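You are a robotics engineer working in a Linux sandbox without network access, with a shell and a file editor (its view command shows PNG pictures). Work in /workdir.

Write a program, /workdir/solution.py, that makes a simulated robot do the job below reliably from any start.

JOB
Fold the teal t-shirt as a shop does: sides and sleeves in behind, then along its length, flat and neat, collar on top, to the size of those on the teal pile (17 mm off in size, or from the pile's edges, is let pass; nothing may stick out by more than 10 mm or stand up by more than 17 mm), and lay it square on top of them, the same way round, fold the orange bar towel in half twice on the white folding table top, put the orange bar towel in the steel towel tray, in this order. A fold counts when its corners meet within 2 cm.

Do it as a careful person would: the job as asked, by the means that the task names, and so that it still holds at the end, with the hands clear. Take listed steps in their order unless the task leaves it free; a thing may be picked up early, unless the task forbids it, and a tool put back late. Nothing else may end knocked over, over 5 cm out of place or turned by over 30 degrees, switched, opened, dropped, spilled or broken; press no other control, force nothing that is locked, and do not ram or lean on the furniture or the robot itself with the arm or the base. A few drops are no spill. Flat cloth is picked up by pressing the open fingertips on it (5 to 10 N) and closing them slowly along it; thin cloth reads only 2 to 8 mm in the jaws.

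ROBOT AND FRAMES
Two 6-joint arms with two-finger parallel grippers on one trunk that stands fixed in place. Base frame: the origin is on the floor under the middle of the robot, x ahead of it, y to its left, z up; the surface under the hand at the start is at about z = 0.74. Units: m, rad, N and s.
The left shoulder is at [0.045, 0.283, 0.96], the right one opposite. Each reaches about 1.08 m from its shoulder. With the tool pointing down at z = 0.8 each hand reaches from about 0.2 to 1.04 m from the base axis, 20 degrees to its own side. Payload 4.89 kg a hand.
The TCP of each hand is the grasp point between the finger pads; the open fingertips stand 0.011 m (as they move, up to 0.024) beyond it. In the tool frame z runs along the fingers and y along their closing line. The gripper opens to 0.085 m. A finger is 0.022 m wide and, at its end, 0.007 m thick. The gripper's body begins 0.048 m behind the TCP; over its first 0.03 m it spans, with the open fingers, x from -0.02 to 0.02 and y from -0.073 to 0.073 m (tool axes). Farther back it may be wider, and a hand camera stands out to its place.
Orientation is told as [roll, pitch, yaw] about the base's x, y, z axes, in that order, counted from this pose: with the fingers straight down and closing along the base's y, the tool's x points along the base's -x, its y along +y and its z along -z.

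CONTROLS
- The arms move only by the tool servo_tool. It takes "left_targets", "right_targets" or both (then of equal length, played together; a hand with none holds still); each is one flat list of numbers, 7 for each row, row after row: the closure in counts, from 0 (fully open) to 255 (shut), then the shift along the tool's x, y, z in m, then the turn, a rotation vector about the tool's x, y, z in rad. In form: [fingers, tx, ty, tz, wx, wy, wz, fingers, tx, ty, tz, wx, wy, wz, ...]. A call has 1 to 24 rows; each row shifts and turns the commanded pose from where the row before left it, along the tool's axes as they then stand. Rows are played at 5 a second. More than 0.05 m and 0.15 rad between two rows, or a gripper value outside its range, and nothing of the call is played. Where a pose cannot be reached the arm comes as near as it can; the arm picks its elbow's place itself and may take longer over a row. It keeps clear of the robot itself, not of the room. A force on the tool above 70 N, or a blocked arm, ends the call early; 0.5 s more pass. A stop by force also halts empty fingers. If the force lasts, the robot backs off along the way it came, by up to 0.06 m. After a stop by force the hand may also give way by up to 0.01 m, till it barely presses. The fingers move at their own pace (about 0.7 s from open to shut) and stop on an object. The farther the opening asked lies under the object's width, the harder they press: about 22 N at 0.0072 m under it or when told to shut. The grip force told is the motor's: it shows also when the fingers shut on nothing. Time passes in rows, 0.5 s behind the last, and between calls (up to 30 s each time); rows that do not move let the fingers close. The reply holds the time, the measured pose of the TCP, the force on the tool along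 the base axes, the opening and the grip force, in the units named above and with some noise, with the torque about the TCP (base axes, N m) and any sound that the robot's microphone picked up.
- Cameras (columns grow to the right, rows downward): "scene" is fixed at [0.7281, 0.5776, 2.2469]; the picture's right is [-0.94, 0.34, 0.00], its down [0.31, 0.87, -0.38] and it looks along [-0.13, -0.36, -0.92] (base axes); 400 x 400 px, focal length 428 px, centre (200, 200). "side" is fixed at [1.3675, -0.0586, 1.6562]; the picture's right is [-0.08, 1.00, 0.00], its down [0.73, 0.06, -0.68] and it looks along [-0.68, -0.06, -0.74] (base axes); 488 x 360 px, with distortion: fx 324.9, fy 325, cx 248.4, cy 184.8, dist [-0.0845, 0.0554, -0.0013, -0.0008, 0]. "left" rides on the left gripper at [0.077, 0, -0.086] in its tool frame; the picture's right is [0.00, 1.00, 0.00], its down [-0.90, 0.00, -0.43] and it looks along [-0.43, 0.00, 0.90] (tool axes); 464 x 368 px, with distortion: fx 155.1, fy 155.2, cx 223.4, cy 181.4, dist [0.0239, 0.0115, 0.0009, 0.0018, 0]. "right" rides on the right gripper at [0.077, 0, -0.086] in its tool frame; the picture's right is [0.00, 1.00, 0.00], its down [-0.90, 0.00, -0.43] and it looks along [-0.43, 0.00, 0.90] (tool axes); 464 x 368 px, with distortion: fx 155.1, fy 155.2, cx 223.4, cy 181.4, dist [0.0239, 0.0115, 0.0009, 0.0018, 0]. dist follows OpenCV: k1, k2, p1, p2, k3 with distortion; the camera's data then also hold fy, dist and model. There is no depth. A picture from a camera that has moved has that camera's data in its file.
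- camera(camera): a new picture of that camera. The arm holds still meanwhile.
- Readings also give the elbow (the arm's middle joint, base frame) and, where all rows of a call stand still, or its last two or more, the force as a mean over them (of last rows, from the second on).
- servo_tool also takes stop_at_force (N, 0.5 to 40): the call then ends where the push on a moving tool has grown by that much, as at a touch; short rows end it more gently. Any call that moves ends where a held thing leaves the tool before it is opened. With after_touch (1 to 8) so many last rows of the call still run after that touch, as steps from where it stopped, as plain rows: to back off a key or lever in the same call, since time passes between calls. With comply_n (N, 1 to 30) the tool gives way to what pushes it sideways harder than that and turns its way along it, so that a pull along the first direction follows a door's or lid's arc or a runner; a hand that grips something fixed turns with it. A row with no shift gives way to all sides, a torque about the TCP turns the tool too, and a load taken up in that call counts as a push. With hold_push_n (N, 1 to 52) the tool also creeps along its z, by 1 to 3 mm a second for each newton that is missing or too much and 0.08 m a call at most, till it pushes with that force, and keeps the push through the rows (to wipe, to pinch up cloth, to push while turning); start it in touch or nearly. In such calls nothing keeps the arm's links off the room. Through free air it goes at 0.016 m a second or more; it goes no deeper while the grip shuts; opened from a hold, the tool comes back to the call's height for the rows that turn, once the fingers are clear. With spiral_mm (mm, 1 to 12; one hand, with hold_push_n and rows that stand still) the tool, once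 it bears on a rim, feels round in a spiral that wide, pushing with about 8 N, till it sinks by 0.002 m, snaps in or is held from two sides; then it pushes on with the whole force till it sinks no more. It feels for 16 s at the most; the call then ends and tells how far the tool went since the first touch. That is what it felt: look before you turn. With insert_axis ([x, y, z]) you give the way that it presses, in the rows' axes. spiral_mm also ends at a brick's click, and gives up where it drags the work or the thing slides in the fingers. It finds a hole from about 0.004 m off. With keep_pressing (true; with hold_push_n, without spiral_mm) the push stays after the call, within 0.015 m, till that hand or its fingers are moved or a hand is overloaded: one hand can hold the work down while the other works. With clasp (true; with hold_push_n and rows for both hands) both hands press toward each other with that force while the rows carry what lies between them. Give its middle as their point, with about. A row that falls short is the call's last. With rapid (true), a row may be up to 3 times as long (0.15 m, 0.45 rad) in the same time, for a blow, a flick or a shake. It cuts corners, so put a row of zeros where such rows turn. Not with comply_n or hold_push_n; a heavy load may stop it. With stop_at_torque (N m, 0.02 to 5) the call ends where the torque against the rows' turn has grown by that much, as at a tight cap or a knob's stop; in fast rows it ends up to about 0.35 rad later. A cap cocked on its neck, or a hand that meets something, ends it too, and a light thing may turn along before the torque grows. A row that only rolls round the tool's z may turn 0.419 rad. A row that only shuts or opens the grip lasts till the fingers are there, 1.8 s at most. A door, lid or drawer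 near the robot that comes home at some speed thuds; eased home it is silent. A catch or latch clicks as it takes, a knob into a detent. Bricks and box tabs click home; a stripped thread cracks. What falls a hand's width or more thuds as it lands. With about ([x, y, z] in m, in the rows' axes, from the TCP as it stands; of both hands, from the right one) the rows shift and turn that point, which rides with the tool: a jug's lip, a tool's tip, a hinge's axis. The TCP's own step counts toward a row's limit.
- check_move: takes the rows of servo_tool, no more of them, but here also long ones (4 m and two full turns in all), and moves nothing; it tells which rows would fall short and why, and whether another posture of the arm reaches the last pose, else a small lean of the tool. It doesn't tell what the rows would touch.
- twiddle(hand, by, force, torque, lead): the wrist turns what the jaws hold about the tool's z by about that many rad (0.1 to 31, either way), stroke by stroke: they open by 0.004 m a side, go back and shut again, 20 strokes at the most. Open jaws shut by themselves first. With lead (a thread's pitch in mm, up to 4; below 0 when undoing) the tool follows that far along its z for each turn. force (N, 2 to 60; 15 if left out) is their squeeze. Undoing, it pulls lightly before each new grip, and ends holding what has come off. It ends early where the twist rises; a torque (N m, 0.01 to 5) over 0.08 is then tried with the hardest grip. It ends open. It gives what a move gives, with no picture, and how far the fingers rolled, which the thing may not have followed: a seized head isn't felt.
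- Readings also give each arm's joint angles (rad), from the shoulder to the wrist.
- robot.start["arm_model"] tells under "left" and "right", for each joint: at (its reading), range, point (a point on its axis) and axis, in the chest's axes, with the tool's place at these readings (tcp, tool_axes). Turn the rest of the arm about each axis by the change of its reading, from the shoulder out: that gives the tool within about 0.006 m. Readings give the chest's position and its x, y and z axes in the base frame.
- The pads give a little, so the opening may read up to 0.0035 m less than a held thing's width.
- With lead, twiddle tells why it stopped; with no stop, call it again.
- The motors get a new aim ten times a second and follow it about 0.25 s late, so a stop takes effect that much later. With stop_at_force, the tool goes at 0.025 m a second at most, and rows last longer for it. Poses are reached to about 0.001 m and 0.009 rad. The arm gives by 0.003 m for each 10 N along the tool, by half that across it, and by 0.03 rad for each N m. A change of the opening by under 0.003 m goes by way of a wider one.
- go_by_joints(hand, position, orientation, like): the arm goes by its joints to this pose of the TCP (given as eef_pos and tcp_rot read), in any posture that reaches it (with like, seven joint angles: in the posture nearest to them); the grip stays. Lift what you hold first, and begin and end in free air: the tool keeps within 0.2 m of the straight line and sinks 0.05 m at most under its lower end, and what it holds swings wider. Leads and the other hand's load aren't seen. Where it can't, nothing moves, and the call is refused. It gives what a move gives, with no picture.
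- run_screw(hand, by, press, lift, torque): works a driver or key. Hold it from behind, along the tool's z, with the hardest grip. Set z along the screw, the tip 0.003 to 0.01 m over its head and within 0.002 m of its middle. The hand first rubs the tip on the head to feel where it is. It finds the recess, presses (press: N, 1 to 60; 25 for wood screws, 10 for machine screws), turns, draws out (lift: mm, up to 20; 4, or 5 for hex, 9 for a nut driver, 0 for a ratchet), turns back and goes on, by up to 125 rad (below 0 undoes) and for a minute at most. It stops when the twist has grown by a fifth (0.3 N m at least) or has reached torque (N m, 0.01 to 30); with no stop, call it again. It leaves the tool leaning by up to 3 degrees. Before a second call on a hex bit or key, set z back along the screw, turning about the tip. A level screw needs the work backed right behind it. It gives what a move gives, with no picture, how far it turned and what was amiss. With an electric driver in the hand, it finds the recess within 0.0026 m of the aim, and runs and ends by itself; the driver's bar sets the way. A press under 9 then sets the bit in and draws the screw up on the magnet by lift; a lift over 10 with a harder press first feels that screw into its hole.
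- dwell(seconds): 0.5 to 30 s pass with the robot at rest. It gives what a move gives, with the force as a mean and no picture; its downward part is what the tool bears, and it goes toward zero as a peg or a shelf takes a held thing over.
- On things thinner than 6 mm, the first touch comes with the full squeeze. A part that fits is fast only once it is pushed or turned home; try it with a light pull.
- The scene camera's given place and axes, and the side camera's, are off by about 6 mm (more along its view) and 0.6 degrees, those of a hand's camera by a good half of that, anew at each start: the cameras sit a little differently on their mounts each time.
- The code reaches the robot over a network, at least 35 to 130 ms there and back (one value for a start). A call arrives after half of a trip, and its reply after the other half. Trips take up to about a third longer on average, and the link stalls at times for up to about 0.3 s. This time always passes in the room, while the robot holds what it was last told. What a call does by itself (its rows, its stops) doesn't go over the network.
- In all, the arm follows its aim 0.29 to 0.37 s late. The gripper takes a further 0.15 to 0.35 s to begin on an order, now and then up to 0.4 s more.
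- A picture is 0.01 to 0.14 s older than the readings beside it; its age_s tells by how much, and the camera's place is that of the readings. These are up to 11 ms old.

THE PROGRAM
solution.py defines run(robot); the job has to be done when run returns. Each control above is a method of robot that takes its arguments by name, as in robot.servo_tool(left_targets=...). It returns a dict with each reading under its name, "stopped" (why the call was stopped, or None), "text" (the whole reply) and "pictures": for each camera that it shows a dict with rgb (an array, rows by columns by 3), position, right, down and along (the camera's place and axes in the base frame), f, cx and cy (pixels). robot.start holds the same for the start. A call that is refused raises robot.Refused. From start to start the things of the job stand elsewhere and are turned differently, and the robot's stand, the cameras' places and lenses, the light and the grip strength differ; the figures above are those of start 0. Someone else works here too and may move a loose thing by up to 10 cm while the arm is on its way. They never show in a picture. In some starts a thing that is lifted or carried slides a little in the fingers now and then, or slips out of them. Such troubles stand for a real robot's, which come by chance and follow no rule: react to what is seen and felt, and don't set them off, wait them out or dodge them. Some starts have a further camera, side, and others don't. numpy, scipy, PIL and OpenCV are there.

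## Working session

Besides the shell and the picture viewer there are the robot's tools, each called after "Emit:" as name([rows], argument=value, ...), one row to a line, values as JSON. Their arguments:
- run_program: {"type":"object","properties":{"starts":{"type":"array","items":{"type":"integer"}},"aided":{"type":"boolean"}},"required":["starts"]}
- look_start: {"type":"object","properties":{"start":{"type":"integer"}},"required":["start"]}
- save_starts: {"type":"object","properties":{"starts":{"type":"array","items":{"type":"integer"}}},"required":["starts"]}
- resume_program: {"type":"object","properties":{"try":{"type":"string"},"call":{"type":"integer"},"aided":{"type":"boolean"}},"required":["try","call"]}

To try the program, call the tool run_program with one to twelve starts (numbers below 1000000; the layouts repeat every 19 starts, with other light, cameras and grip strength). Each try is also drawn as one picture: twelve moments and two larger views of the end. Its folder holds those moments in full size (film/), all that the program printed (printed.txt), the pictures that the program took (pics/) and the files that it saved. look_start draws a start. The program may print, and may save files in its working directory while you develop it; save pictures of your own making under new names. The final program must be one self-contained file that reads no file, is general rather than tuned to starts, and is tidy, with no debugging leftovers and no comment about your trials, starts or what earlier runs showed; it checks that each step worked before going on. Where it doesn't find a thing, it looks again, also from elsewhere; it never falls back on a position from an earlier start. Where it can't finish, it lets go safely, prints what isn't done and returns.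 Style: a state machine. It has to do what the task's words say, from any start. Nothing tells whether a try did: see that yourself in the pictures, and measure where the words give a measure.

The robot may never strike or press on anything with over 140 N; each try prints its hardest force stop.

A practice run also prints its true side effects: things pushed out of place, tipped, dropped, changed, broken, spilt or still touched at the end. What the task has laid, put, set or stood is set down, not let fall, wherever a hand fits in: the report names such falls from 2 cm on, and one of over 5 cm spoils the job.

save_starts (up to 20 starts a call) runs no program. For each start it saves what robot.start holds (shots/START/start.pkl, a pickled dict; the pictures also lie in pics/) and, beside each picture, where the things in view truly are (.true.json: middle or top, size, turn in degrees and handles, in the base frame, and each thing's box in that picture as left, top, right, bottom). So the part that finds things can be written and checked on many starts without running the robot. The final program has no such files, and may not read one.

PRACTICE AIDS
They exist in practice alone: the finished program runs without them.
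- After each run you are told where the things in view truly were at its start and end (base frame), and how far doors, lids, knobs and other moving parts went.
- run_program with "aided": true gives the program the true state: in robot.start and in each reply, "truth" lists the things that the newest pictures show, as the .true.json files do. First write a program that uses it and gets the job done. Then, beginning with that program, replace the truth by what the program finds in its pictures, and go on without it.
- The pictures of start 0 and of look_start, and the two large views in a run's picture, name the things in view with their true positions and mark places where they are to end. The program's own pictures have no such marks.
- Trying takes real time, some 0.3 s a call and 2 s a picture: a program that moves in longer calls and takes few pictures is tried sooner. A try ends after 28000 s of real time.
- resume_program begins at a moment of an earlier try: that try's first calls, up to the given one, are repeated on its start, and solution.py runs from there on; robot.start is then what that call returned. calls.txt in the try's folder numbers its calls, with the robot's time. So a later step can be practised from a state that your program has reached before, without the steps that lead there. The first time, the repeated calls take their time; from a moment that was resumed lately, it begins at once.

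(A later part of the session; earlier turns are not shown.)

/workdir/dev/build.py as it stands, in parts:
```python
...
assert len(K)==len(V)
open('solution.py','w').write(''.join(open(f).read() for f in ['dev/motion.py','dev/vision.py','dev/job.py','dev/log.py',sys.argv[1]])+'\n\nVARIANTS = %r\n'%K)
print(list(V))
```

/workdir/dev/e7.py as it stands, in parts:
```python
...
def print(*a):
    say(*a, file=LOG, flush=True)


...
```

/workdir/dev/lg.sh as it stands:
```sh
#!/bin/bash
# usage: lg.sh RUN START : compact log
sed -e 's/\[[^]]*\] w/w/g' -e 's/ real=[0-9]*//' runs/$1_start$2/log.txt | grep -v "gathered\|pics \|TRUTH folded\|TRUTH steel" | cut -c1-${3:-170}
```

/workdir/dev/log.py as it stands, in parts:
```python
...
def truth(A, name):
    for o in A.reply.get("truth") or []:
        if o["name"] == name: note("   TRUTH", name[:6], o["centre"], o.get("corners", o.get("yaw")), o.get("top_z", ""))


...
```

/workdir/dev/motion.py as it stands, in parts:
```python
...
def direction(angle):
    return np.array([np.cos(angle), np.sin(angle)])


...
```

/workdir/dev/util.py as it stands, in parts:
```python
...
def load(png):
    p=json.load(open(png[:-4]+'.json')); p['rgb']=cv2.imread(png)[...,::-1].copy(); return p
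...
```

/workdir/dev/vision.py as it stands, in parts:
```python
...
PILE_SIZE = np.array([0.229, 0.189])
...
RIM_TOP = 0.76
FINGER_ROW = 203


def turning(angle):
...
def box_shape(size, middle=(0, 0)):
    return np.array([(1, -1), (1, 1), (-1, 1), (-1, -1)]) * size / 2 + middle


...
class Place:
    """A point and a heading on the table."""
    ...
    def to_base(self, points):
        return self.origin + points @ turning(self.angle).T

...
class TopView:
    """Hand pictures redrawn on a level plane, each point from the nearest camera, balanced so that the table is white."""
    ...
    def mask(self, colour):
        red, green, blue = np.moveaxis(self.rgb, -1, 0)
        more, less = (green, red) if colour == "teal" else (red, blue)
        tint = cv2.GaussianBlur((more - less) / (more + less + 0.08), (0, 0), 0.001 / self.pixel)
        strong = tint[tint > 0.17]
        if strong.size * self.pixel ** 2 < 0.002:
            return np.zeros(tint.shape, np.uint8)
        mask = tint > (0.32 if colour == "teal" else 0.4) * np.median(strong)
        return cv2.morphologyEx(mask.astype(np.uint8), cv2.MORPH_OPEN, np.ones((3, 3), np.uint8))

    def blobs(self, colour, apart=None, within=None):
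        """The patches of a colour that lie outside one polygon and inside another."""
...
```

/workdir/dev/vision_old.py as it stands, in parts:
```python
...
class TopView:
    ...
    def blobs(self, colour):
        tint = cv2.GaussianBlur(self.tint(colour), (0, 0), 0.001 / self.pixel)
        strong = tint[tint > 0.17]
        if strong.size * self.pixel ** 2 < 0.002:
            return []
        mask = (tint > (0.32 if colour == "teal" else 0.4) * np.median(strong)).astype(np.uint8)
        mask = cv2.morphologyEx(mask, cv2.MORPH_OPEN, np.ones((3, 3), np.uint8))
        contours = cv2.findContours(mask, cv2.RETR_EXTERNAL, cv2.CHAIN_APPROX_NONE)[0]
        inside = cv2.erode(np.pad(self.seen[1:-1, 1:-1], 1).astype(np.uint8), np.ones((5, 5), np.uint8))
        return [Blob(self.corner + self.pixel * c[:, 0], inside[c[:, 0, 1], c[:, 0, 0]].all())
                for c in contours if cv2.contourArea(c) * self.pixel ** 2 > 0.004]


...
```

View /workdir/dev/o.png

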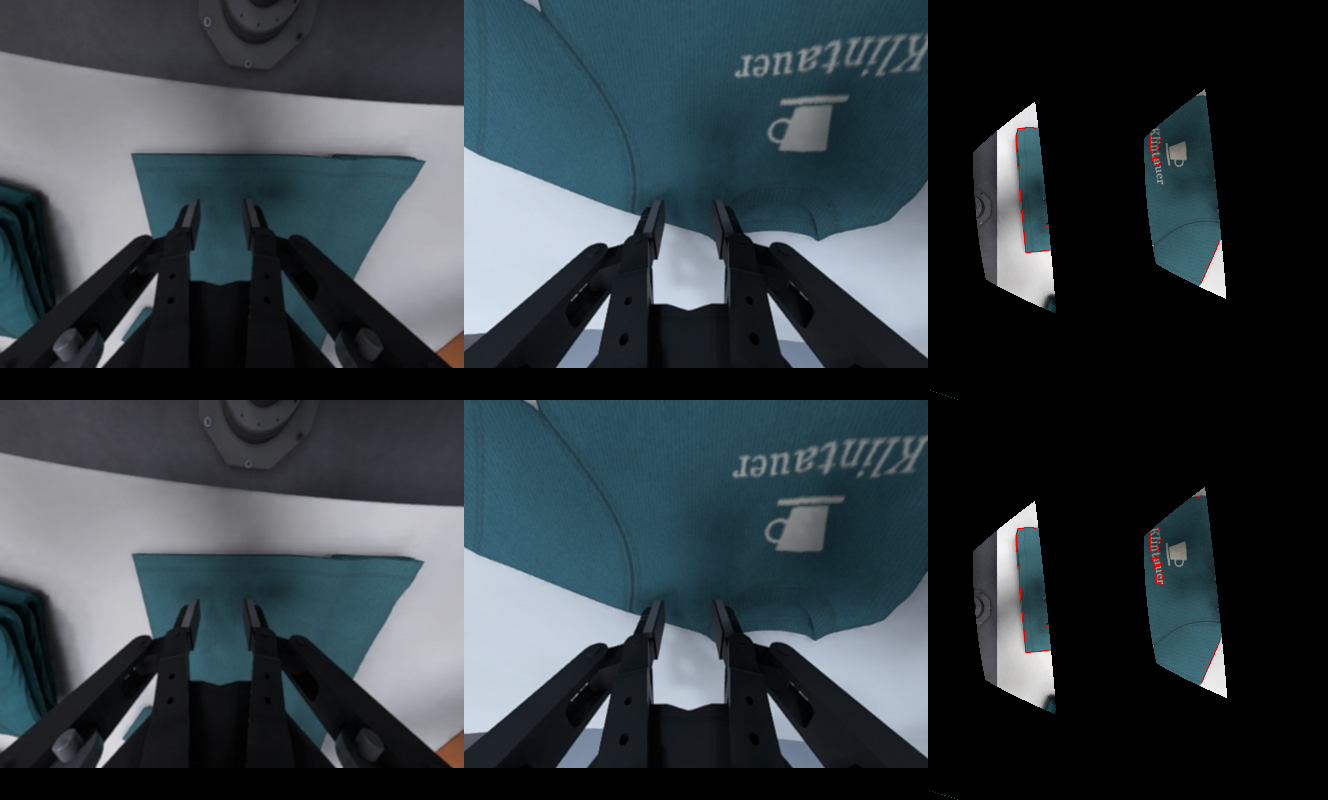

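```bash
cd /workdir; cp dev/job.py dev/job_v2.py; cp dev/vision.py dev/vision_v2.py; python - <<'E'
s=open('dev/vision.py').read()
old='''        mask = tint > (0.32 if colour == "teal" else 0.4) * np.median(strong)
        return cv2.morphologyEx(mask.astype(np.uint8), cv2.MORPH_OPEN, np.ones((3, 3), np.uint8))
'''
new='''        mask = (tint > (0.32 if colour == "teal" else 0.4) * np.median(strong)).astype(np.uint8)
        mask = cv2.morphologyEx(mask, cv2.MORPH_CLOSE, np.ones((int(LETTER_STROKE / self.pixel) | 1,) * 2, np.uint8))
        return cv2.morphologyEx(mask, cv2.MORPH_OPEN, np.ones((3, 3), np.uint8))
'''
assert old in s
s=s.replace(old,new).replace("FINGER_ROW = 203\n","FINGER_ROW = 203\nLETTER_STROKE = 0.006\n")
open('dev/vision.py','w').write(s)
E
cat > /tmp/b.py <<'E'
import sys,glob,re; sys.path.insert(0,'dev')
from util import *
exec(open('dev/motion.py').read()+open('dev/vision.py').read())
for s in [19,27,25,32,23,20,22,36,34,35,30,24]:
    L=open(f'runs/014_start{s}/log.txt').read().split('\n'); F=[f for f in sorted(glob.glob(f'runs/014_start{s}/pics/*.png')) if '/000_' not in f]
    out=[]
    for l in L:
        if re.match(r'^[A-Z_]+ t=',l): state=l.split()[0]
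        if l.strip().startswith('pics'): ab=list(map(int,l.split()[1:3]))
        if l.strip().startswith('fit'): c=np.array(re.match(r'\s*fit \[(.*?)\]',l)[1].split(),float); a=np.radians(float(l.split(']')[1].split()[0])); c=c+0.22*direction(a)
        if 'hoverpics' in l and 'TOWEL' not in state:
            k=int(l.split()[-1]); r=[]
            for LETTER_STROKE in (0,0.006):
                B=[min(TopView([load(F[i])],c,0.34,0.745).blobs('teal'),key=lambda b:np.linalg.norm(b.centre-c)) for i in ab]
                cc=np.mean([b.centre for b in B],0); pts=np.vstack([b.points-b.centre+cc for b in B])
                v=TopView([load(F[k]),load(F[k+1])],cc,0.4,0.745,0.002)
                e=np.array([p for b in v.blobs('teal') for p in b.edge]); 
                import json
                from tmpl import truth
                p=truth(s%19)['folded teal t-shirt']; P=Place(p['centre'][:2],np.radians(p['yaw']+90))
                e=np.array([p for b in v.blobs('teal',P.to_base(box_shape(PILE_SIZE+0.035))) for p in b.edge])
                d=cKDTree(pts).query(e)[0]; r.append('%.0f/%.0f%%'%(1000*np.percentile(d,70),100*(d>0.014).mean()))
            out.append(' '.join(r))
    print(s,' | '.join(out))
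E
python /tmp/b.py
```

```text
19 2/2% 2/0% | 4/3% 4/3% | 7/5% 7/2%
27 5/5% 5/4% | 6/12% 6/10% | 2/9% 1/5%
25 2/6% 2/3% | 2/10% 2/8% | 2/5% 2/4%
32 3/1% 3/0% | 3/3% 3/3% | 4/4% 4/0%
23 5/7% 5/6% | 5/12% 5/12% | 5/8% 4/4%
20 3/2% 3/0% | 24/31% 4/3% | 44/40% 4/5% | 28/32% 4/5% | 7/7% 7/3%
22 3/1% 3/0% | 1/10% 1/10% | 4/7% 4/1%
36 3/3% 3/3% | 4/8% 4/7% | 6/8% 6/4%
34 1/1% 1/0% | 2/0% 2/0% | 4/6% 4/0%
35 4/0% 4/0% | 2/0% 2/0% | 5/3% 5/0%
30 2/1% 2/0% | 3/1% 3/0% | 5/6% 4/1%
24 2/4% 2/2% | 4/8% 4/5% | 4/7% 3/3%
```

```bash
cd /workdir; python dev/sk.py 011 "[0,1,2,3,4,5,6,7,10,14,16,17]"; for s in 0 1 2 3 4 5 6 7 10 14 16 17; do head -1 runs/011_start$s/log.txt | cut -c1-150; grep -i "early\|short" runs/011_start$s/log.txt | head -2 | cut -c1-120; done; python dev/vw.py 011 "[0,1,2,3,4,5,6,7,10,14,16,17]" INSPECT_STACK:-1:0:0.0008 4
```

```text
011    0 L 0 print x 11.0 y -9.4 cw -2.1 | collar  -94  100 w 194 c   3| fold  -84   83 w 166 c  -1| len -115  116  232 0.809 
011    1 L 1 print x  6.9 y  2.4 cw  0.5 | collar  -93  100 w 193 c   4| fold  -87   84 w 171 c  -2| len -113  116  229 0.811 
011    2 L 2 print x  7.6 y  6.9 cw  3.8 | collar  -98   98 w 197 c  -0| fold  -91   81 w 172 c  -5| len -106  119  224 0.812 
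011    3 L 3 print x 15.0 y -9.3 cw  4.6 | collar  -97  118 w 216 c  11| fold  -87   94 w 181 c   4| len -118  118  236 0.811 
011    4 L 4 print x  6.2 y  0.9 cw  1.9 | collar  -90   99 w 189 c   5| fold  -89   84 w 173 c  -3| len -116  118  234 0.812 
011    5 L 5 print x  0.9 y -9.7 cw -4.4 | collar  -98  102 w 200 c   2| fold  -87   85 w 172 c  -1| len -117  112  229 0.812 
011    6 L 6 print x  5.0 y  6.1 cw  2.8 | collar -107  102 w 209 c  -3| fold  -92   87 w 178 c  -2| len -109  121  229 0.812 
011    7 L 7 print x 12.3 y -4.4 cw -1.1 | collar  -91  107 w 198 c   8| fold  -90   92 w 182 c   1| len -114  116  230 0.814 
011   10 L10 print x  6.4 y -1.9 cw -1.1 | collar  -86   98 w 184 c   6| fold  -85   87 w 172 c   1| len -118  116  234 0.81 
011   14 L14 print x 15.9 y-16.6 cw  0.1 | collar -103  110 w 213 c   3| fold  -90   91 w 181 c   1| len -120  113  234 0.813 
{'FIRST_CREASE': (0.086, 0.088), 'STRIP_WIDTH': (0.168, 0.176), 'WAIST_GRIP': 0.038}
{'FIRST_CREASE': (0.086, 0.087), 'STRIP_WIDTH': (0.168, 0.172), 'WAIST_GRIP': 0.055, 'h1': 0.095, 'h2': 0.095}
{'FIRST_CREASE': (0.086, 0.087), 'STRIP_WIDTH': (0.168, 0.172), 'WAIST_GRIP': 0.055, 'h1': 0.115, 'h2': 0.115}
{'FIRST_CREASE': (0.086, 0.087), 'STRIP_WIDTH': (0.168, 0.172), 'WAIST_GRIP': 0.038, 'h1': 0.115, 'h2': 0.115}
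{'FIRST_CREASE': (0.086, 0.087), 'STRIP_WIDTH': (0.168, 0.172), 'WAIST_GRIP': 0.038, 'h1': 0.095, 'h2': 0.095}
{'FIRST_CREASE': (0.086, 0.088), 'STRIP_WIDTH': (0.168, 0.176), 'WAIST_GRIP': 0.038}
{'FIRST_CREASE': (0.086, 0.087), 'STRIP_WIDTH': (0.168, 0.172), 'WAIST_GRIP': 0.055, 'h1': 0.095, 'h2': 0.095}
{'FIRST_CREASE': (0.086, 0.094), 'STRIP_WIDTH': (0.168, 0.186), 'WAIST_GRIP': 0.055}
{'FIRST_CREASE': (0.086, 0.087), 'STRIP_WIDTH': (0.168, 0.172), 'WAIST_GRIP': 0.055, 'h1': 0.115, 'h2': 0.115}
{'FIRST_CREASE': (0.086, 0.094), 'STRIP_WIDTH': (0.168, 0.186), 'WAIST_GRIP': 0.038}
{'FIRST_CREASE': (0.086, 0.087), 'STRIP_WIDTH': (0.168, 0.172), 'WAIST_GRIP': 0.038, 'h1': 0.115, 'h2': 0.115}
{'FIRST_CREASE': (0.086, 0.087), 'STRIP_WIDTH': (0.168, 0.172), 'WAIST_GRIP': 0.038, 'h1': 0.095, 'h2': 0.095}
numpy/_core/fromnumeric.py:3860: RuntimeWarning: Mean of empty slice.
  return _methods._mean(a, axis=axis, dtype=dtype,
numpy/_core/_methods.py:136: RuntimeWarning: invalid value encountered in divide
  ret = um.true_divide(
numpy/_core/_methods.py:144: RuntimeWarning: invalid value encountered in scalar divide
  ret = ret.dtype.type(ret / rcount)
Traceback (most recent call last):
  File "/workdir/dev/sk.py", line 25, in <module>
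    r=measure(run,s)
  File "/workdir/dev/sk.py", line 12, in measure
    C=max(cv2.findContours(m,cv2.RETR_EXTERNAL,cv2.CHAIN_APPROX_NONE)[0],key=cv2.contourArea); full=cv2.drawContours(m*0,[C],-1,1,-1)
ValueError: max() iterable argument is empty
```

View /workdir/dev/o.png

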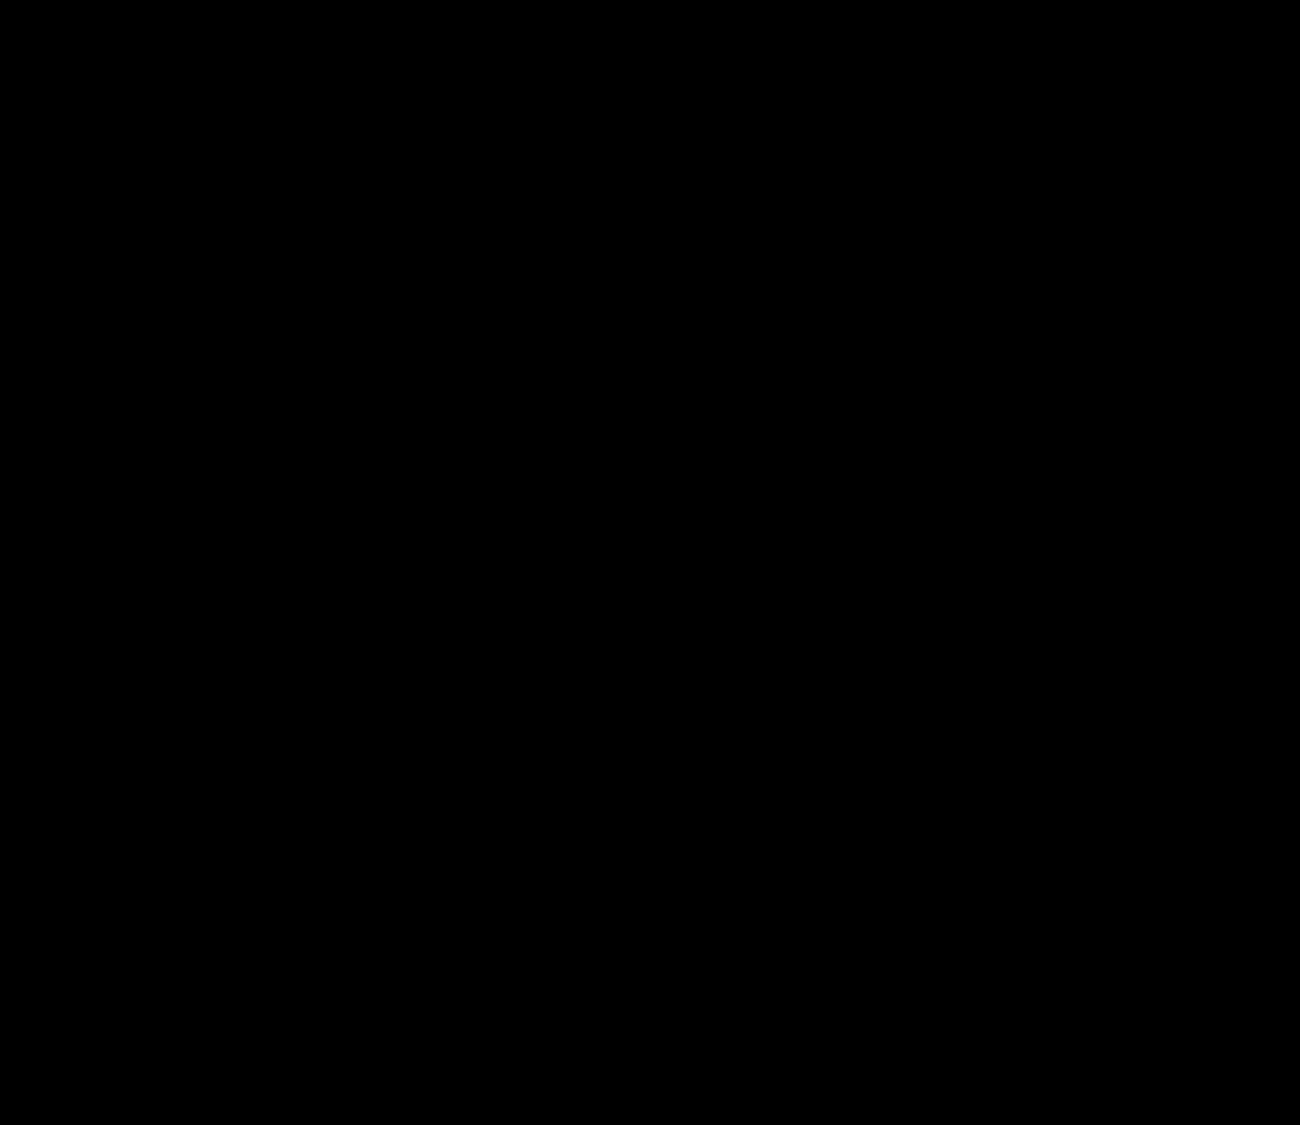

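```bash
cd /workdir; for s in 19 27 25 32 23 20 22 36 34 35 30 24; do echo $s $(grep "stack \[" runs/014_start$s/log.txt) $(grep -A7 "^LIFT_STRIP" runs/014_start$s/log.txt | grep "shut\|rebite" | sed -e 's/\[[^]]*\] w/w/g' -e 's/ real=[0-9]*//' -e 's/t=[0-9.]*//' -e 's/Fz[-0-9.]*//g'); done; grep -n "WAIST\|def pat\|def stack" dev/job_v1.py dev/x2.py | head -30; sed -n '/def stack_shirt/,/def inspect_towel/p' dev/job_v1.py
```

```text
19 stack [-0.111 -0.109] [0.12 0.087] stack [-0.117 -0.108] [0.124 0.086] shut | l w6.9 f14 | r w6.4 f15
27 stack [-0.119 -0.102] [0.121 0.089] stack [-0.124 -0.102] [0.122 0.087] shut | l w7.2 f18 | r w7.4 f23
25 stack [-0.109 -0.105] [0.121 0.1 ] stack [-0.119 -0.106] [0.119 0.101] shut | l w6.8 f17 | r w7.4 f17
32 stack [-0.109 -0.095] [0.119 0.089] stack [-0.111 -0.096] [0.117 0.09 ] shut | l w7.3 f13 | r w7.2 f25 rebite | l w5.9 f24
23 stack [-0.123 -0.092] [0.117 0.092] stack [-0.127 -0.092] [0.116 0.095] shut | l w8.0 f9 | r w7.2 f18 rebite | l w7.1 f17
20 stack [-0.104 -0.101] [0.117 0.102] stack [-0.112 -0.101] [0.119 0.102] shut | l w6.9 f16 | r w6.9 f15
22 stack [-0.107 -0.101] [0.122 0.09 ] stack [-0.114 -0.102] [0.123 0.092] shut | l w7.5 f15 | r w6.9 f10 rebite | r w6.2 f16
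36 stack [-0.114 -0.103] [0.123 0.088] stack [-0.124 -0.104] [0.125 0.088] shut | l w7.3 f21 | r w6.8 f17
34 stack [-0.112 -0.104] [0.122 0.088] stack [-0.125 -0.105] [0.119 0.09 ] shut | l w7.9 f15 | r w6.3 f20
35 stack [-0.109 -0.099] [0.12 0.088] stack [-0.111 -0.101] [0.119 0.089] shut | l w6.3 f33 | r w7.1 f17
30 stack [-0.116 -0.093] [0.118 0.088] stack [-0.124 -0.094] [0.116 0.089] shut | l w7.5 f7 | r w8.1 f10 rebite | l w6.5 f16 | r w6.7 f16
24 stack [-0.113 -0.096] [0.119 0.09 ] stack [-0.116 -0.096] [0.116 0.089] shut | l w8.5 f10 | r w7.2 f15 rebite | l w7.8 f12 rebite | l w7.7 f16
dev/job_v1.py:145:    def pat(self, spots, opening, z, lift):
dev/job_v1.py:174:WAIST = 0.216
dev/job_v1.py:175:WAIST_GRIPS = (0.05, 0.05)
dev/job_v1.py:266:    def stack_shirt(self):
dev/job_v1.py:272:        across = {near: side * WAIST_GRIPS[0], far: -side * WAIST_GRIPS[1]}
dev/job_v1.py:290:        spots = {hand: (strip.point(WAIST, across[hand]), yaws[hand]) for hand in HANDS}
    def stack_shirt(self):
        """Lifts the shirt by its waist, so that it hangs in half, and lays it on the pile, collar end first."""
        self.pile = pile = self.eyes.pile(self.pile)
        self.arms.park()
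        strip, near, far = self.shirt, self.near, self.far
        side = SIDE[near] * np.sign(strip.across[1])
        across = {near: side * WAIST_GRIPS[0], far: -side * WAIST_GRIPS[1]}
        yaws = {hand: closing_yaw(strip.along, -SIDE[hand] * np.pi / 2) for hand in HANDS}
        turn, grip, low = wrap(pile.angle - strip.angle), 0.032 - PILE_SIZE[0] / 2, PILE_TOP + 0.035
        pull = unit(pile.point(grip, across[near]) - pile.origin)

        def held(short, back):
            twist = PRE_TURN * short * across[near]
            place = Place(pile.point(grip, across[near]) - short * pull, pile.angle + twist)
            z = low + max(back / 4, 1.025 * back - 0.0155)
            return {hand: pose(place.point(back, across[hand] - across[near]), z, yaws[hand] + turn + twist, 0) for hand in HANDS}

        def reachable(poses):
            return Plan(poses, {hand: [poses[hand]] * 4 for hand in HANDS}, most_lean=MOST_LEAN).shortfall() < 0.002

        options = [(max(0, miss - EARLY), min(miss, EARLY)) for miss in np.arange(0, 0.25, 0.01)]
        short, early = next((option for option in options if reachable(held(*option))), (None, None))
        if short is None:
            raise Trouble("the pile is out of reach")
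        spots = {hand: (strip.point(WAIST, across[hand]), yaws[hand]) for hand in HANDS}
        self.fingers.hover(spots, 0.05)
        self.fingers.pinch(HANDS, TABLE + 0.005, 0.0045)
        self.fingers.carry({hand: [pose(xy + PEEL * strip.along, TABLE + 0.22, yaw, 0), pose(xy + PEEL * strip.along, TABLE + 0.29, yaw, 0), held(short, 0.225)[hand]]
                            for hand, (xy, yaw) in spots.items()})
        self.fingers.carry({hand: [held(short, max(early, 0.02))[hand], held(short, early)[hand]] for hand in HANDS},
                           0.025, MOST_LEAN + 0.05)
        if early or short:
            self.fingers.let_go([far], 0.025)
            self.arms.go({far: [self.arms.changed(far, (-0.1, 0.15 * SIDE[far], 0.03))]})
            self.fingers.carry({near: [held(short, min(early, 0.02))[near], held(short, 0)[near], held(0, 0)[near]]}, 0.015)
        self.fingers.let_go([near] if early or short else HANDS, 0.025, -0.01 * pile.along)
        return State.NEATEN_STACK

    def neaten_stack(self):
        return State.INSPECT_TOWEL

    def inspect_towel(self):
```

```bash
cd /workdir; cat dev/x2.py | head -120; ls runs/011_start0; bash dev/lg.sh 011 0
```

```text
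def profile(A, h, centre, d, tag):
    yaw = heading(d); centre = np.minimum(centre, (0.81, 9))
    up = pose(centre - 0.2 * d, 0.9, yaw, OPEN); down = pose(centre - 0.13 * d, 0.835, yaw, OPEN, -0.85 * d)
    try:
        A.go({h: [A.raised(h), up]})
    except Trouble:
        return
    A.play({h: [A.at[h], down]}); note("   profile", tag, PICS[0]); A.picture(h); A.play({h: [A.at[h], up]})


class Dev(Job):
    def fold_under(self, points, way, paths, opening, least, top=1):
        A = self.arms
        A.park()
        spots, goals = self.fingers.share_out(points, way, paths)
        self.fingers.hover(spots, opening)
        self.fingers.pinch(HANDS, TABLE + 0.002, least)
        h = min(spots, key=lambda h: np.linalg.norm(spots[h][0] - points[1]))
        self.fingers.carry({k: g[:top + 1] for k, g in goals.items()})
        note("   liftpic", PICS[0]); A.picture(h)
        self.fingers.carry({k: [0.45 * g[top] + 0.55 * g[top + 1]] for k, g in goals.items()})
        A.picture(h)
        self.fingers.carry({k: g[top + 1:] for k, g in goals.items()})
        self.fingers.let_go(HANDS, 0.02, 0.01 * way)

    def fold_first_side(self):
        side = -np.sign(self.shirt.across @ (self.pile.origin - self.shirt.origin))
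        way = side * self.shirt.across
        points = [self.shirt.point(along, side * across) for along, across in zip(SIDE_GRIPS, FIRST_CREASE)]
        h = V.get("h1")
        path = [(-0.02, 0.07), (-0.07, h), (h - 0.1, 0.035), (h - 0.07, 0.03)] if h else [(-0.02, 0.08), (-0.09, 0.175), (0.06, 0.035), (0.09, 0.03)]
        self.fold_under(points, way, [path, path], SIDE_OPENING, 0.0024)
        self.shirt_at, self.height = self.shirt.point(0.22, side * 0.03), 0.42
        return State.INSPECT_SHIRT

    def fold_second_side(self):
        side, ridge = self.folded_side, SIDE_OPENING / 2
        edge = self.shirt.edge(1, side * FOLDED_SIDE[0][1], (0.03, 0.4))
        points = [self.shirt.point(along, edge(along) - side * width) for along, width in zip(SIDE_GRIPS, STRIP_WIDTH)]
        h = V.get("h2")
        if h:
            paths = [[(-ridge - 0.015, 0.06), (-ridge - 0.05, h), (-ridge - h, h), (-ridge - 0.02, 0.033), (-ridge + 0.002, 0.03)]] * 2
        else:
            paths = [[(width - ridge) * direction(angle) - (width, 0) for angle in np.radians([22, 45, 68, 90])]
                     + [(-ridge - 0.02, 0.033), (-ridge + 0.002, 0.03)] for width in STRIP_WIDTH]
        self.fold_under(points, -side * self.shirt.across, paths, SIDE_OPENING, 0.0024, 2 if h else 3)
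        self.shirt_at, self.height = self.shirt.point(0.22, 0), 0.3
        return State.INSPECT_SHIRT

    def press_creases(self):
        self.pressed = True
        return State.STACK_SHIRT

    def neaten_stack(self):
        A, pile, h = self.arms, self.pile, self.near
        pts = pile.to_local(self.eyes.cloth(pile.origin, "teal", 0.795, 0.28))
        note("   stack", pts.min(0).round(3), pts.max(0).round(3))
        d = pile.across * np.sign(pile.across[1]) * SIDE[h]
        if V.get("nopat"): return State.DONE
        end = np.percentile(pts[:, 0], 5)
        body = pts[(pts[:, 0] < end + 0.06) & (pts[:, 0] > end + 0.02), 1]; mid = (body.min() + body.max()) / 2
        yaw = closing_yaw(pile.across)
        groups = [[(0.013, t) for t in (-0.03, -0.01, 0.01, 0.03)] + [(0.038, t) for t in (0.023, 0, -0.023)],
                  [(0.07, -0.03), (0.07, 0.03), (0.095, 0), (0.115, 0.03), (0.115, -0.03)],
                  [(0.14, 0), (0.16, -0.03), (0.16, 0.03), (0.19, 0.03), (0.19, -0.03)]]
        for g in groups:
            self.fingers.pat({h: [(pile.point(end + s, mid + t), yaw) for s, t in g]}, OPEN, 0.787, 0.045); truth(A, "teal t-shirt")
        profile(A, h, pile.origin, d, "after")
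        pts = pile.to_local(self.eyes.cloth(pile.origin, "teal", 0.795, 0.28))
        note("   stack", pts.min(0).round(3), pts.max(0).round(3)); truth(A, "folded teal t-shirt")
        return State.DONE


def run(robot):
    V.update(VARIANTS.get(robot.start["left_eef_pos"][0]) or list(VARIANTS.values())[0]); note(V)
    globals().update({k: v for k, v in V.items() if k.isupper()})
    job, state = Dev(robot), State.FIND_THINGS
    robot_hook = getattr(robot, "hook", None) if type(robot).__name__ == "Mock" else None
    for _ in range(20):
        if state is State.DONE: break
        note(state.name, "t=%.1f" % job.arms.reply["time"])
        try:
            new = getattr(job, state.name.lower())()
            if robot_hook: robot_hook(state.name, job)
            state = new
        except Trouble as e:
            show(job.arms, "TROUBLE %s" % e); print("TROUBLE", state.name, e)
            job.arms.go({h: [job.arms.changed(h, width=0.03), job.arms.changed(h, 0.05 * UP, 0.03)] for h in HANDS})
            job.arms.park()
            break
calls.txt
film
film.png
log.txt
pics
printed.txt
solution.py
{'FIRST_CREASE': (0.086, 0.088), 'STRIP_WIDTH': (0.168, 0.176), 'WAIST_GRIP': 0.038}
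FIND_THINGS t=0.0
INSPECT_SHIRT t=8.7
   TRUTH teal t [0.689, 0.05, 0.742] [[0.552, 0.291, 0.743], [0.597, -0.212, 0.743], [0.934, -0.096, 0.742], [0.905, 0.236, 0.742]] 0.748
   fit [0.9197 0.0695] 185.1 err 0.0013 0.0034 extent [-0.002 -0.257] [0.446 0.259]
FOLD_FIRST_SIDE t=22.9
   shut t=50.2  | l w3.6 f22 Fz2.6 | r w3.9 f21 Fz7.4
   carried t=52.3  | r w3.9 f22 Fz-0.9 | l w3.6 f22 Fz-0.6
   liftpic 6
   carried t=53.9  | r w3.9 f22 Fz-0.1 | l w3.6 f22 Fz-0.1
   carried t=56.3  | r w3.9 f22 Fz-0.2 | l w3.6 f22 Fz-0.6
INSPECT_SHIRT t=60.3
   TRUTH teal t [0.696, -0.03, 0.745] [[0.559, 0.182, 0.742], [0.517, -0.163, 0.757], [0.934, -0.131, 0.754], [0.913, 0.129, 0.743]] 0.765
   fit [ 0.9301 -0.0395] 185.4 err 0.0025 0.0070 extent [-0.009 -0.261] [0.446 0.099]
FOLD_SECOND_SIDE t=73.5
   shut t=103.2  | l w3.1 f17 Fz0.2 | r w4.1 f14 Fz1.4
   carried t=105.8  | r w4.1 f14 Fz-0.6 | l w3.1 f16 Fz-0.3
   liftpic 10
   carried t=107.4  | r w4.1 f14 Fz0.5 | l w3.1 f16 Fz0.3
   carried t=109.8  | r w4.1 f14 Fz0.5 | l w3.1 f16 Fz0.7
INSPECT_SHIRT t=113.6
   TRUTH teal t [0.699, -0.066, 0.747] [[0.498, 0.004, 0.754], [0.526, -0.169, 0.745], [0.935, -0.136, 0.748], [0.912, 0.036, 0.75]] 0.765
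   fit [ 0.9358 -0.0459] 184.5 err 0.0053 0.0130 extent [-0.003 -0.09 ] [0.45  0.094]
PRESS_CREASES t=125.5
STACK_SHIRT t=125.5
   pile [0.7428 0.4121] -151.4
   shut t=172.8  | l w6.2 f11 Fz1.5 | r w6.3 f18 Fz6.2
   carried t=177.8  | l w6.2 f11 Fz-0.5 | r w5.9 f18 Fz-1.0
   carried t=181.3  | l w6.2 f11 Fz-0.7 | r w5.9 f17 Fz-0.7
   carried t=188.5  | l w6.2 f11 Fz-0.1
NEATEN_STACK t=191.3
   TRUTH teal t [0.742, 0.415, 0.794] [[0.599, 0.448, 0.79], [0.697, 0.286, 0.798], [0.869, 0.394, 0.812], [0.791, 0.53, 0.802]] 0.815
   stack [-0.111 -0.102] [0.123 0.093]
   profile before 18
   patted t=225.0  | l w85.1 f0 Fz0.1
   TRUTH teal t [0.743, 0.416, 0.793] [[0.601, 0.449, 0.792], [0.697, 0.288, 0.8], [0.874, 0.393, 0.796], [0.796, 0.533, 0.785]] 0.811
   patted t=235.3  | l w85.1 f0 Fz0.4
   TRUTH teal t [0.744, 0.416, 0.793] [[0.603, 0.45, 0.792], [0.699, 0.289, 0.803], [0.875, 0.393, 0.796], [0.796, 0.533, 0.785]] 0.81
   patted t=245.5  | l w85.1 f0 Fz0.6
   TRUTH teal t [0.743, 0.416, 0.792] [[0.6, 0.449, 0.789], [0.7, 0.289, 0.8], [0.874, 0.393, 0.797], [0.796, 0.533, 0.785]] 0.809
   profile after 19
   TRUTH teal t [0.743, 0.416, 0.792] [[0.6, 0.449, 0.789], [0.7, 0.289, 0.8], [0.874, 0.393, 0.797], [0.796, 0.533, 0.785]] 0.809
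   stack [-0.114 -0.102] [0.121 0.094]
```

```bash
cd /workdir; for s in 0 1 2 3 4 5 6 7 10 14 16 17; do echo $s $(grep "stack \[" runs/011_start$s/log.txt) $(grep -A9 "^STACK_SH" runs/011_start$s/log.txt | grep "shut\|rebite" | sed -e 's/\[[^]]*\] w/w/g' -e 's/ real=[0-9]*//' -e 's/t=[0-9.]*//' -e 's/Fz[-0-9.]*//g'); done; sed -n '/class Fingers/,/def carry/p' dev/job_v1.py; grep -A12 "^LIFT_STRIP" runs/014_start23/log.txt;  grep -A12 "^STACK_SH" runs/011_start4/log.txt
```

```text
0 stack [-0.111 -0.102] [0.123 0.093] stack [-0.114 -0.102] [0.121 0.094] shut | l w6.2 f11 | r w6.3 f18
1 stack [-0.111 -0.101] [0.117 0.094] stack [-0.113 -0.101] [0.118 0.095] shut | l w7.5 f16 | r w6.4 f18
2 stack [-0.104 -0.101] [0.122 0.103] stack [-0.105 -0.101] [0.122 0.1 ] shut | l w6.9 f16 | r w7.1 f19
3 stack [-0.118 -0.118] [0.123 0.099] stack [-0.117 -0.121] [0.121 0.099] shut | l w7.2 f22 | r w5.8 f28
4 stack [-0.115 -0.1 ] [0.121 0.093] stack [-0.116 -0.101] [0.122 0.09 ] shut | l w7.4 f18 | r w7.3 f20
5 stack [-0.115 -0.102] [0.111 0.099] stack [-0.117 -0.104] [0.114 0.101] shut | l w6.9 f17 | r w5.7 f28
6 stack [-0.102 -0.104] [0.126 0.11 ] stack [-0.108 -0.104] [0.124 0.11 ] shut | l w6.2 f28 | r w6.3 f28
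7 stack [-0.115 -0.108] [0.114 0.098] stack [-0.114 -0.108] [0.118 0.094] shut | l w7.4 f20 | r w6.9 f17
10 stack [-0.115 -0.098] [0.117 0.091] stack [-0.117 -0.099] [0.12 0.089] shut | l w7.1 f23 | r w6.9 f21
14 stack [-0.116 -0.113] [0.118 0.104] stack [-0.119 -0.111] [0.116 0.105] shut | l w6.6 f20 | r w6.5 f17
16 stack [-0.12 -0.099] [0.108 0.096] stack [-0.12 -0.101] [0.106 0.095] shut | l w6.8 f18 | r w6.7 f36
17 stack [-0.114 -0.106] [0.124 0.097] stack [-0.115 -0.108] [0.124 0.096] shut | l w7.3 f29 | r w6.0 f30
class Fingers:
    """What the hands do with cloth."""

    def __init__(self, arms):
        self.arms = arms

    def hover(self, spots, opening, lean=(0, 0)):
        """Brings the open hands over their spots, each a point and a yaw."""
        self.arms.go({hand: [self.arms.raised(hand), pose(xy, HOVER, yaw, opening, lean),
                             pose(xy, TABLE + 0.03, yaw, opening, lean, firm=1)] for hand, (xy, yaw) in spots.items()})

    def lower(self, hands, z):
        self.arms.go({hand: [self.arms.changed(hand, (z - self.arms.at[hand][2]) * UP)] for hand in hands}, step=0.011)

    def gather(self, hands, push, drift=(0, 0)):
        """Closes the fingertips slowly along the cloth; the hand drifts by that share of a finger's way."""
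        rows = {}
        for hand in hands:
            opening = self.arms.at[hand][WIDTH]
            widths = [opening] * 2 + list(np.linspace(opening, 0.016, 7)) + [0.016]
            shifts = [np.multiply(drift, opening - width) / 2 + (0.0004 * (row % 2), 0) for row, width in enumerate(widths)]
            rows[hand] = [self.arms.at[hand]] + [self.arms.changed(hand, np.append(shift, 0), width)
                                                 for shift, width in zip(shifts, widths)]
        self.arms.play(rows, hold_push_n=push)

    def shut(self, hands):
        """Shuts the fingers; those that stop on loose cloth before they squeeze take a second bite."""
        self.arms.play({hand: [self.arms.at[hand], self.arms.changed(hand, width=0)] for hand in hands})
        for _ in range(2):
            hands = [hand for hand in hands if self.arms.squeeze(hand) < 15]
            if hands:
                self.arms.play({hand: [self.arms.at[hand], self.arms.changed(hand, width=self.arms.width(hand) + 0.004),
                                       self.arms.changed(hand, width=0)] for hand in hands})

    def pinch(self, hands, z, least, push=6, drift=(0, 0)):
        """Pinches up cloth that reads at least so thick; a hand that misses tries again with a wider opening."""
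        above = {hand: self.arms.at[hand].copy() for hand in hands}
        for _ in range(3):
            self.lower(hands, z)
            self.gather(hands, push, drift)
            self.shut(hands)
            hands = [hand for hand in hands if self.arms.width(hand) < least]
            if not hands:
                return
            for hand in hands:
                above[hand][WIDTH] += 0.008
            self.arms.play({hand: [self.arms.at[hand], self.arms.changed(hand, 0.004 * UP, 0.015),
                                   self.arms.changed(hand, 0.025 * UP, 0.015), above[hand]] for hand in hands})
        raise Trouble("the fingers get no hold of the cloth")

    def carry(self, goals, step=0.033, most_lean=0.9):
LIFT_STRIP t=109.9
   pile [0.6987 0.4373] 169.0
   shift 0.0043 hoverpics 16
   gathered t=136.1 real=1348  | l [0.662, 0.093, 0.745, -1.473, -0.014, 0.09] w14.6 f2 Fz6.0 | r [0.669, -0.004, 0.745, 1.662, 0.009, -0.094] w13.0 f3 Fz6.3
   shut t=141.9 real=1570  | l [0.663, 0.093, 0.745, -1.473, -0.014, 0.09] w8.0 f9 Fz6.6 | r [0.669, -0.004, 0.745, 1.662, 0.009, -0.094] w7.2 f18 Fz6.9
   rebite t=148.7 real=1785  | l [0.663, 0.093, 0.745, -1.473, -0.013, 0.09] w7.1 f17 Fz2.9
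   carried t=151.6 real=1900  | l [0.661, 0.094, 1.028, -1.473, -0.013, 0.09] w7.1 f16 Fz-1.3 | r [0.666, -0.005, 1.029, 1.662, 0.011, -0.091] w7.2 f18 Fz0.0
LAY_SHIRT t=151.6
   slope early 0.00 short 0.00
   carried t=156.4 real=2023  | l [0.568, 0.507, 1.03, -1.763, -0.003, 0.006] w7.1 f16 Fz-0.4 | r [0.548, 0.413, 1.028, 1.379, -0.208, -0.359] w6.7 f18 Fz0.0
   overpics [0.6917 0.4388] 168.9 18
   carried t=161.1 real=2183  | l [0.792, 0.466, 0.815, -1.763, -0.003, 0.006] w7.1 f16 Fz-0.6 | r [0.769, 0.371, 0.817, 1.38, -0.436, -0.527] w6.7 f18 Fz-0.9
INSPECT_STACK t=164.5
STACK_SHIRT t=127.6
   pile [0.6983 0.4368] 169.0
   TRUTH folded [0.697, 0.438, 0.771] 79.0 
   TRUTH folded [0.7, 0.449, 0.75] 76.0 
   gathered t=153.3 real=1400  | l [0.658, 0.1, 0.746, -1.479, -0.025, 0.198] w16.5 f3 Fz6.0 | r [0.663, 0.027, 0.746, 1.663, 0.015, -0.198] w16.4 f3 Fz6.2
   shut t=154.9 real=1453  | l [0.659, 0.1, 0.746, -1.479, -0.021, 0.2] w7.4 f18 Fz6.8 | r [0.664, 0.026, 0.746, 1.661, 0.02, -0.2] w7.3 f20 Fz6.4
   carried t=161.2 real=1661  | l [0.548, 0.498, 1.031, -1.779, 0.013, 0.029] w7.2 f18 Fz0.5 | r [0.531, 0.425, 1.032, 1.364, -0.221, -0.365] w6.7 f19 Fz-0.3
   carried t=165.6 real=1832  | l [0.768, 0.451, 0.817, -1.774, 0.002, -0.002] w7.2 f18 Fz0.0 | r [0.751, 0.379, 0.816, 1.36, -0.417, -0.52] w6.7 f18 Fz-0.4
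   carried t=172.9 real=2130  | l [0.787, 0.458, 0.815, -1.763, 0.002, -0.002] w7.2 f18 Fz-1.1
NEATEN_STACK t=176.2
   pics 18 19
   TRUTH teal t [0.704, 0.437, 0.798] [[0.577, 0.378, 0.786], [0.773, 0.335, 0.8], [0.814, 0.494, 0.813], [0.614, 0.552, 0.787]] 0.824
   stack [-0.115 -0.1  ] [0.121 0.093]
```

```bash
cd /workdir; sed -n '/def pat/,/^[A-Z]/p' dev/job_v1.py; grep -n "TIP\b\|def pose" dev/motion_v1.py | head; grep -n "def pat" -A12 dev/x1.py runs/011_start0/solution.py | head -60; grep -A3 "PAT_STACK" runs/014_start23/log.txt; tail -30 runs/014_start23/calls.txt | cut -c1-200 | head -5
```

```text
    def pat(self, spots, opening, z, lift):
        """Presses the fingertips down to the height z at each hand's spots in turn."""
        z -= 0.013 * (opening / OPEN) ** 2
        self.arms.go({hand: [self.arms.raised(hand), pose(row[0][0], HOVER, row[0][1], opening)] for hand, row in spots.items()})
        self.arms.go({hand: [pose(xy, z + above, yaw, opening, firm=1) for xy, yaw in row
                             for above in (lift, lift, 0.012, 0.003, 0, 0, lift)] for hand, row in spots.items()})


class State(Enum):
    FIND_THINGS = auto()
    INSPECT_SHIRT = auto()
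    FOLD_FIRST_SIDE = auto()
    FOLD_SECOND_SIDE = auto()
    PRESS_CREASES = auto()
    STACK_SHIRT = auto()
    NEATEN_STACK = auto()
    INSPECT_TOWEL = auto()
    SLIDE_TOWEL = auto()
    FOLD_TOWEL_ONCE = auto()
    FOLD_TOWEL_TWICE = auto()
    PUT_TOWEL_IN_TRAY = auto()
    CHECK_TRAY = auto()
    DONE = auto()


SIDE_GRIPS = (0.04, 0.385)
16:TIP = 0.024
56:def pose(xy, z, yaw, width, lean=(0.0, 0.0), firm=0.0):
207:        tip = np.array(self.reply[hand + "_eef_pos"]) + TIP * axes[:, 2]
219:            shifts = (back @ np.diff(fine[hand][:, :3] - TIP * axes[..., 2], axis=0)[..., None])[..., 0]
runs/011_start0/solution.py:596:    def pat(self, spots, opening, z, lift):
runs/011_start0/solution.py-597-        """Presses the fingertips down to the height z at each hand's spots in turn."""
runs/011_start0/solution.py-598-        z -= 0.013 * (opening / OPEN) ** 2
runs/011_start0/solution.py-599-        self.arms.go({hand: [self.arms.raised(hand), pose(row[0][0], HOVER, row[0][1], opening)] for hand, row in spots.items()})
runs/011_start0/solution.py-600-        self.arms.go({hand: [pose(xy, z + above, yaw, opening, firm=1) for xy, yaw in row
runs/011_start0/solution.py-601-                             for above in (lift, lift, 0.012, 0.003, 0, 0, lift)] for hand, row in spots.items()})
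runs/011_start0/solution.py-602-
runs/011_start0/solution.py-603-
runs/011_start0/solution.py-604-class State(Enum):
runs/011_start0/solution.py-605-    FIND_THINGS = auto()
runs/011_start0/solution.py-606-    INSPECT_SHIRT = auto()
runs/011_start0/solution.py-607-    FOLD_FIRST_SIDE = auto()
runs/011_start0/solution.py-608-    FOLD_SECOND_SIDE = auto()
PAT_STACK t=177.4
   patted t=211.0 real=2892  | l [0.638, 0.48, 0.817, -0.194, -0.0, -0.002] w85.1 f0 Fz0.1
INSPECT_STACK t=211.0
   pics 21 22
123 338.7 s servo_tool
124 338.9 s camera
125 344.7 s servo_tool
126 344.8 s camera
127 348.8 s servo_tool
```

```bash
cd /workdir; awk '{printf "%s %s %s %.1f\n",$1,$2,$4,$2-p; p=$2}' runs/014_start23/calls.txt | sed -n 10,70p | column -c 200; grep "shut\|rebite\|gathered" runs/014_start23/log.txt | cut -c1-200
```

```text
   gathered t=39.6 real=152  | l [0.836, 0.032, 0.743, 0.089, -0.002, 0.002] w14.5 f1 Fz5.9 | r [0.493, 0.004, 0.743, 0.082, -0.005, -0.0] w14.7 f1 Fz6.8
   shut t=45.4 real=343  | l [0.836, 0.032, 0.742, 0.089, -0.007, 0.001] w3.8 f32 Fz6.3 | r [0.494, 0.004, 0.743, 0.082, -0.002, 0.002] w4.2 f9 Fz6.6
   rebite t=47.9 real=426  | r [0.493, 0.004, 0.744, 0.082, -0.0, 0.002] w3.6 f32 Fz2.0
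   gathered t=80.6 real=707  | l [0.828, 0.139, 0.743, 0.089, -0.007, 0.001] w14.5 f1 Fz5.3 | r [0.483, 0.112, 0.742, 0.087, -0.002, -0.0] w14.4 f1 Fz8.0
   shut t=86.4 real=868  | l [0.827, 0.14, 0.742, 0.089, -0.003, -0.002] w3.3 f8 Fz4.6 | r [0.483, 0.111, 0.742, 0.087, -0.005, -0.003] w4.7 f4 Fz6.5
   rebite t=89.7 real=951  | l [0.827, 0.14, 0.743, 0.089, 0.0, -0.002] w3.2 f31 Fz0.5 | r [0.483, 0.112, 0.743, 0.087, -0.005, -0.003] w3.1 f32 Fz0.8
   gathered t=136.1 real=1348  | l [0.662, 0.093, 0.745, -1.473, -0.014, 0.09] w14.6 f2 Fz6.0 | r [0.669, -0.004, 0.745, 1.662, 0.009, -0.094] w13.0 f3 Fz6.3
   shut t=141.9 real=1570  | l [0.663, 0.093, 0.745, -1.473, -0.014, 0.09] w8.0 f9 Fz6.6 | r [0.669, -0.004, 0.745, 1.662, 0.009, -0.094] w7.2 f18 Fz6.9
   rebite t=148.7 real=1785  | l [0.663, 0.093, 0.745, -1.473, -0.013, 0.09] w7.1 f17 Fz2.9
   gathered t=277.2 real=2991  | l [0.486, -0.066, 0.742, -0.18, -0.001, 0.004] w13.5 f0 Fz5.2 | r [0.768, -0.112, 0.742, -0.18, -0.007, 0.003] w14.0 f1 Fz5.7
   shut t=283.0 real=3009  | l [0.486, -0.066, 0.742, -0.181, -0.002, 0.004] w4.0 f4 Fz6.4 | r [0.768, -0.112, 0.742, -0.18, -0.003, 0.003] w2.3 f32 Fz6.1
   rebite t=285.8 real=3019  | l [0.486, -0.066, 0.742, -0.181, -0.001, 0.004] w2.6 f32 Fz-0.1
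   gathered t=319.6 real=3090  | l [0.647, 0.01, 0.742, -1.733, 0.012, 0.089] w12.8 f1 Fz6.7
   shut t=321.6 real=3098  | l [0.647, 0.01, 0.742, -1.737, 0.016, 0.093] w3.7 f31 Fz3.9
   shut t=325.9 real=3115  | r [0.626, -0.082, 0.748, 1.403, -0.015, -0.089] w4.7 f32 Fz2.3
   gathered t=368.7 real=3222  | l [0.526, -0.017, 0.743, 1.326, -0.094, 0.025] w14.3 f1 Fz2.0
   shut t=374.5 real=3256  | l [0.527, -0.017, 0.743, 1.326, -0.094, 0.025] w7.1 f7 Fz3.4
   rebite t=377.1 real=3271  | l [0.527, -0.017, 0.743, 1.324, -0.097, 0.024] w4.3 f32 Fz2.3bash: column: command not found
```

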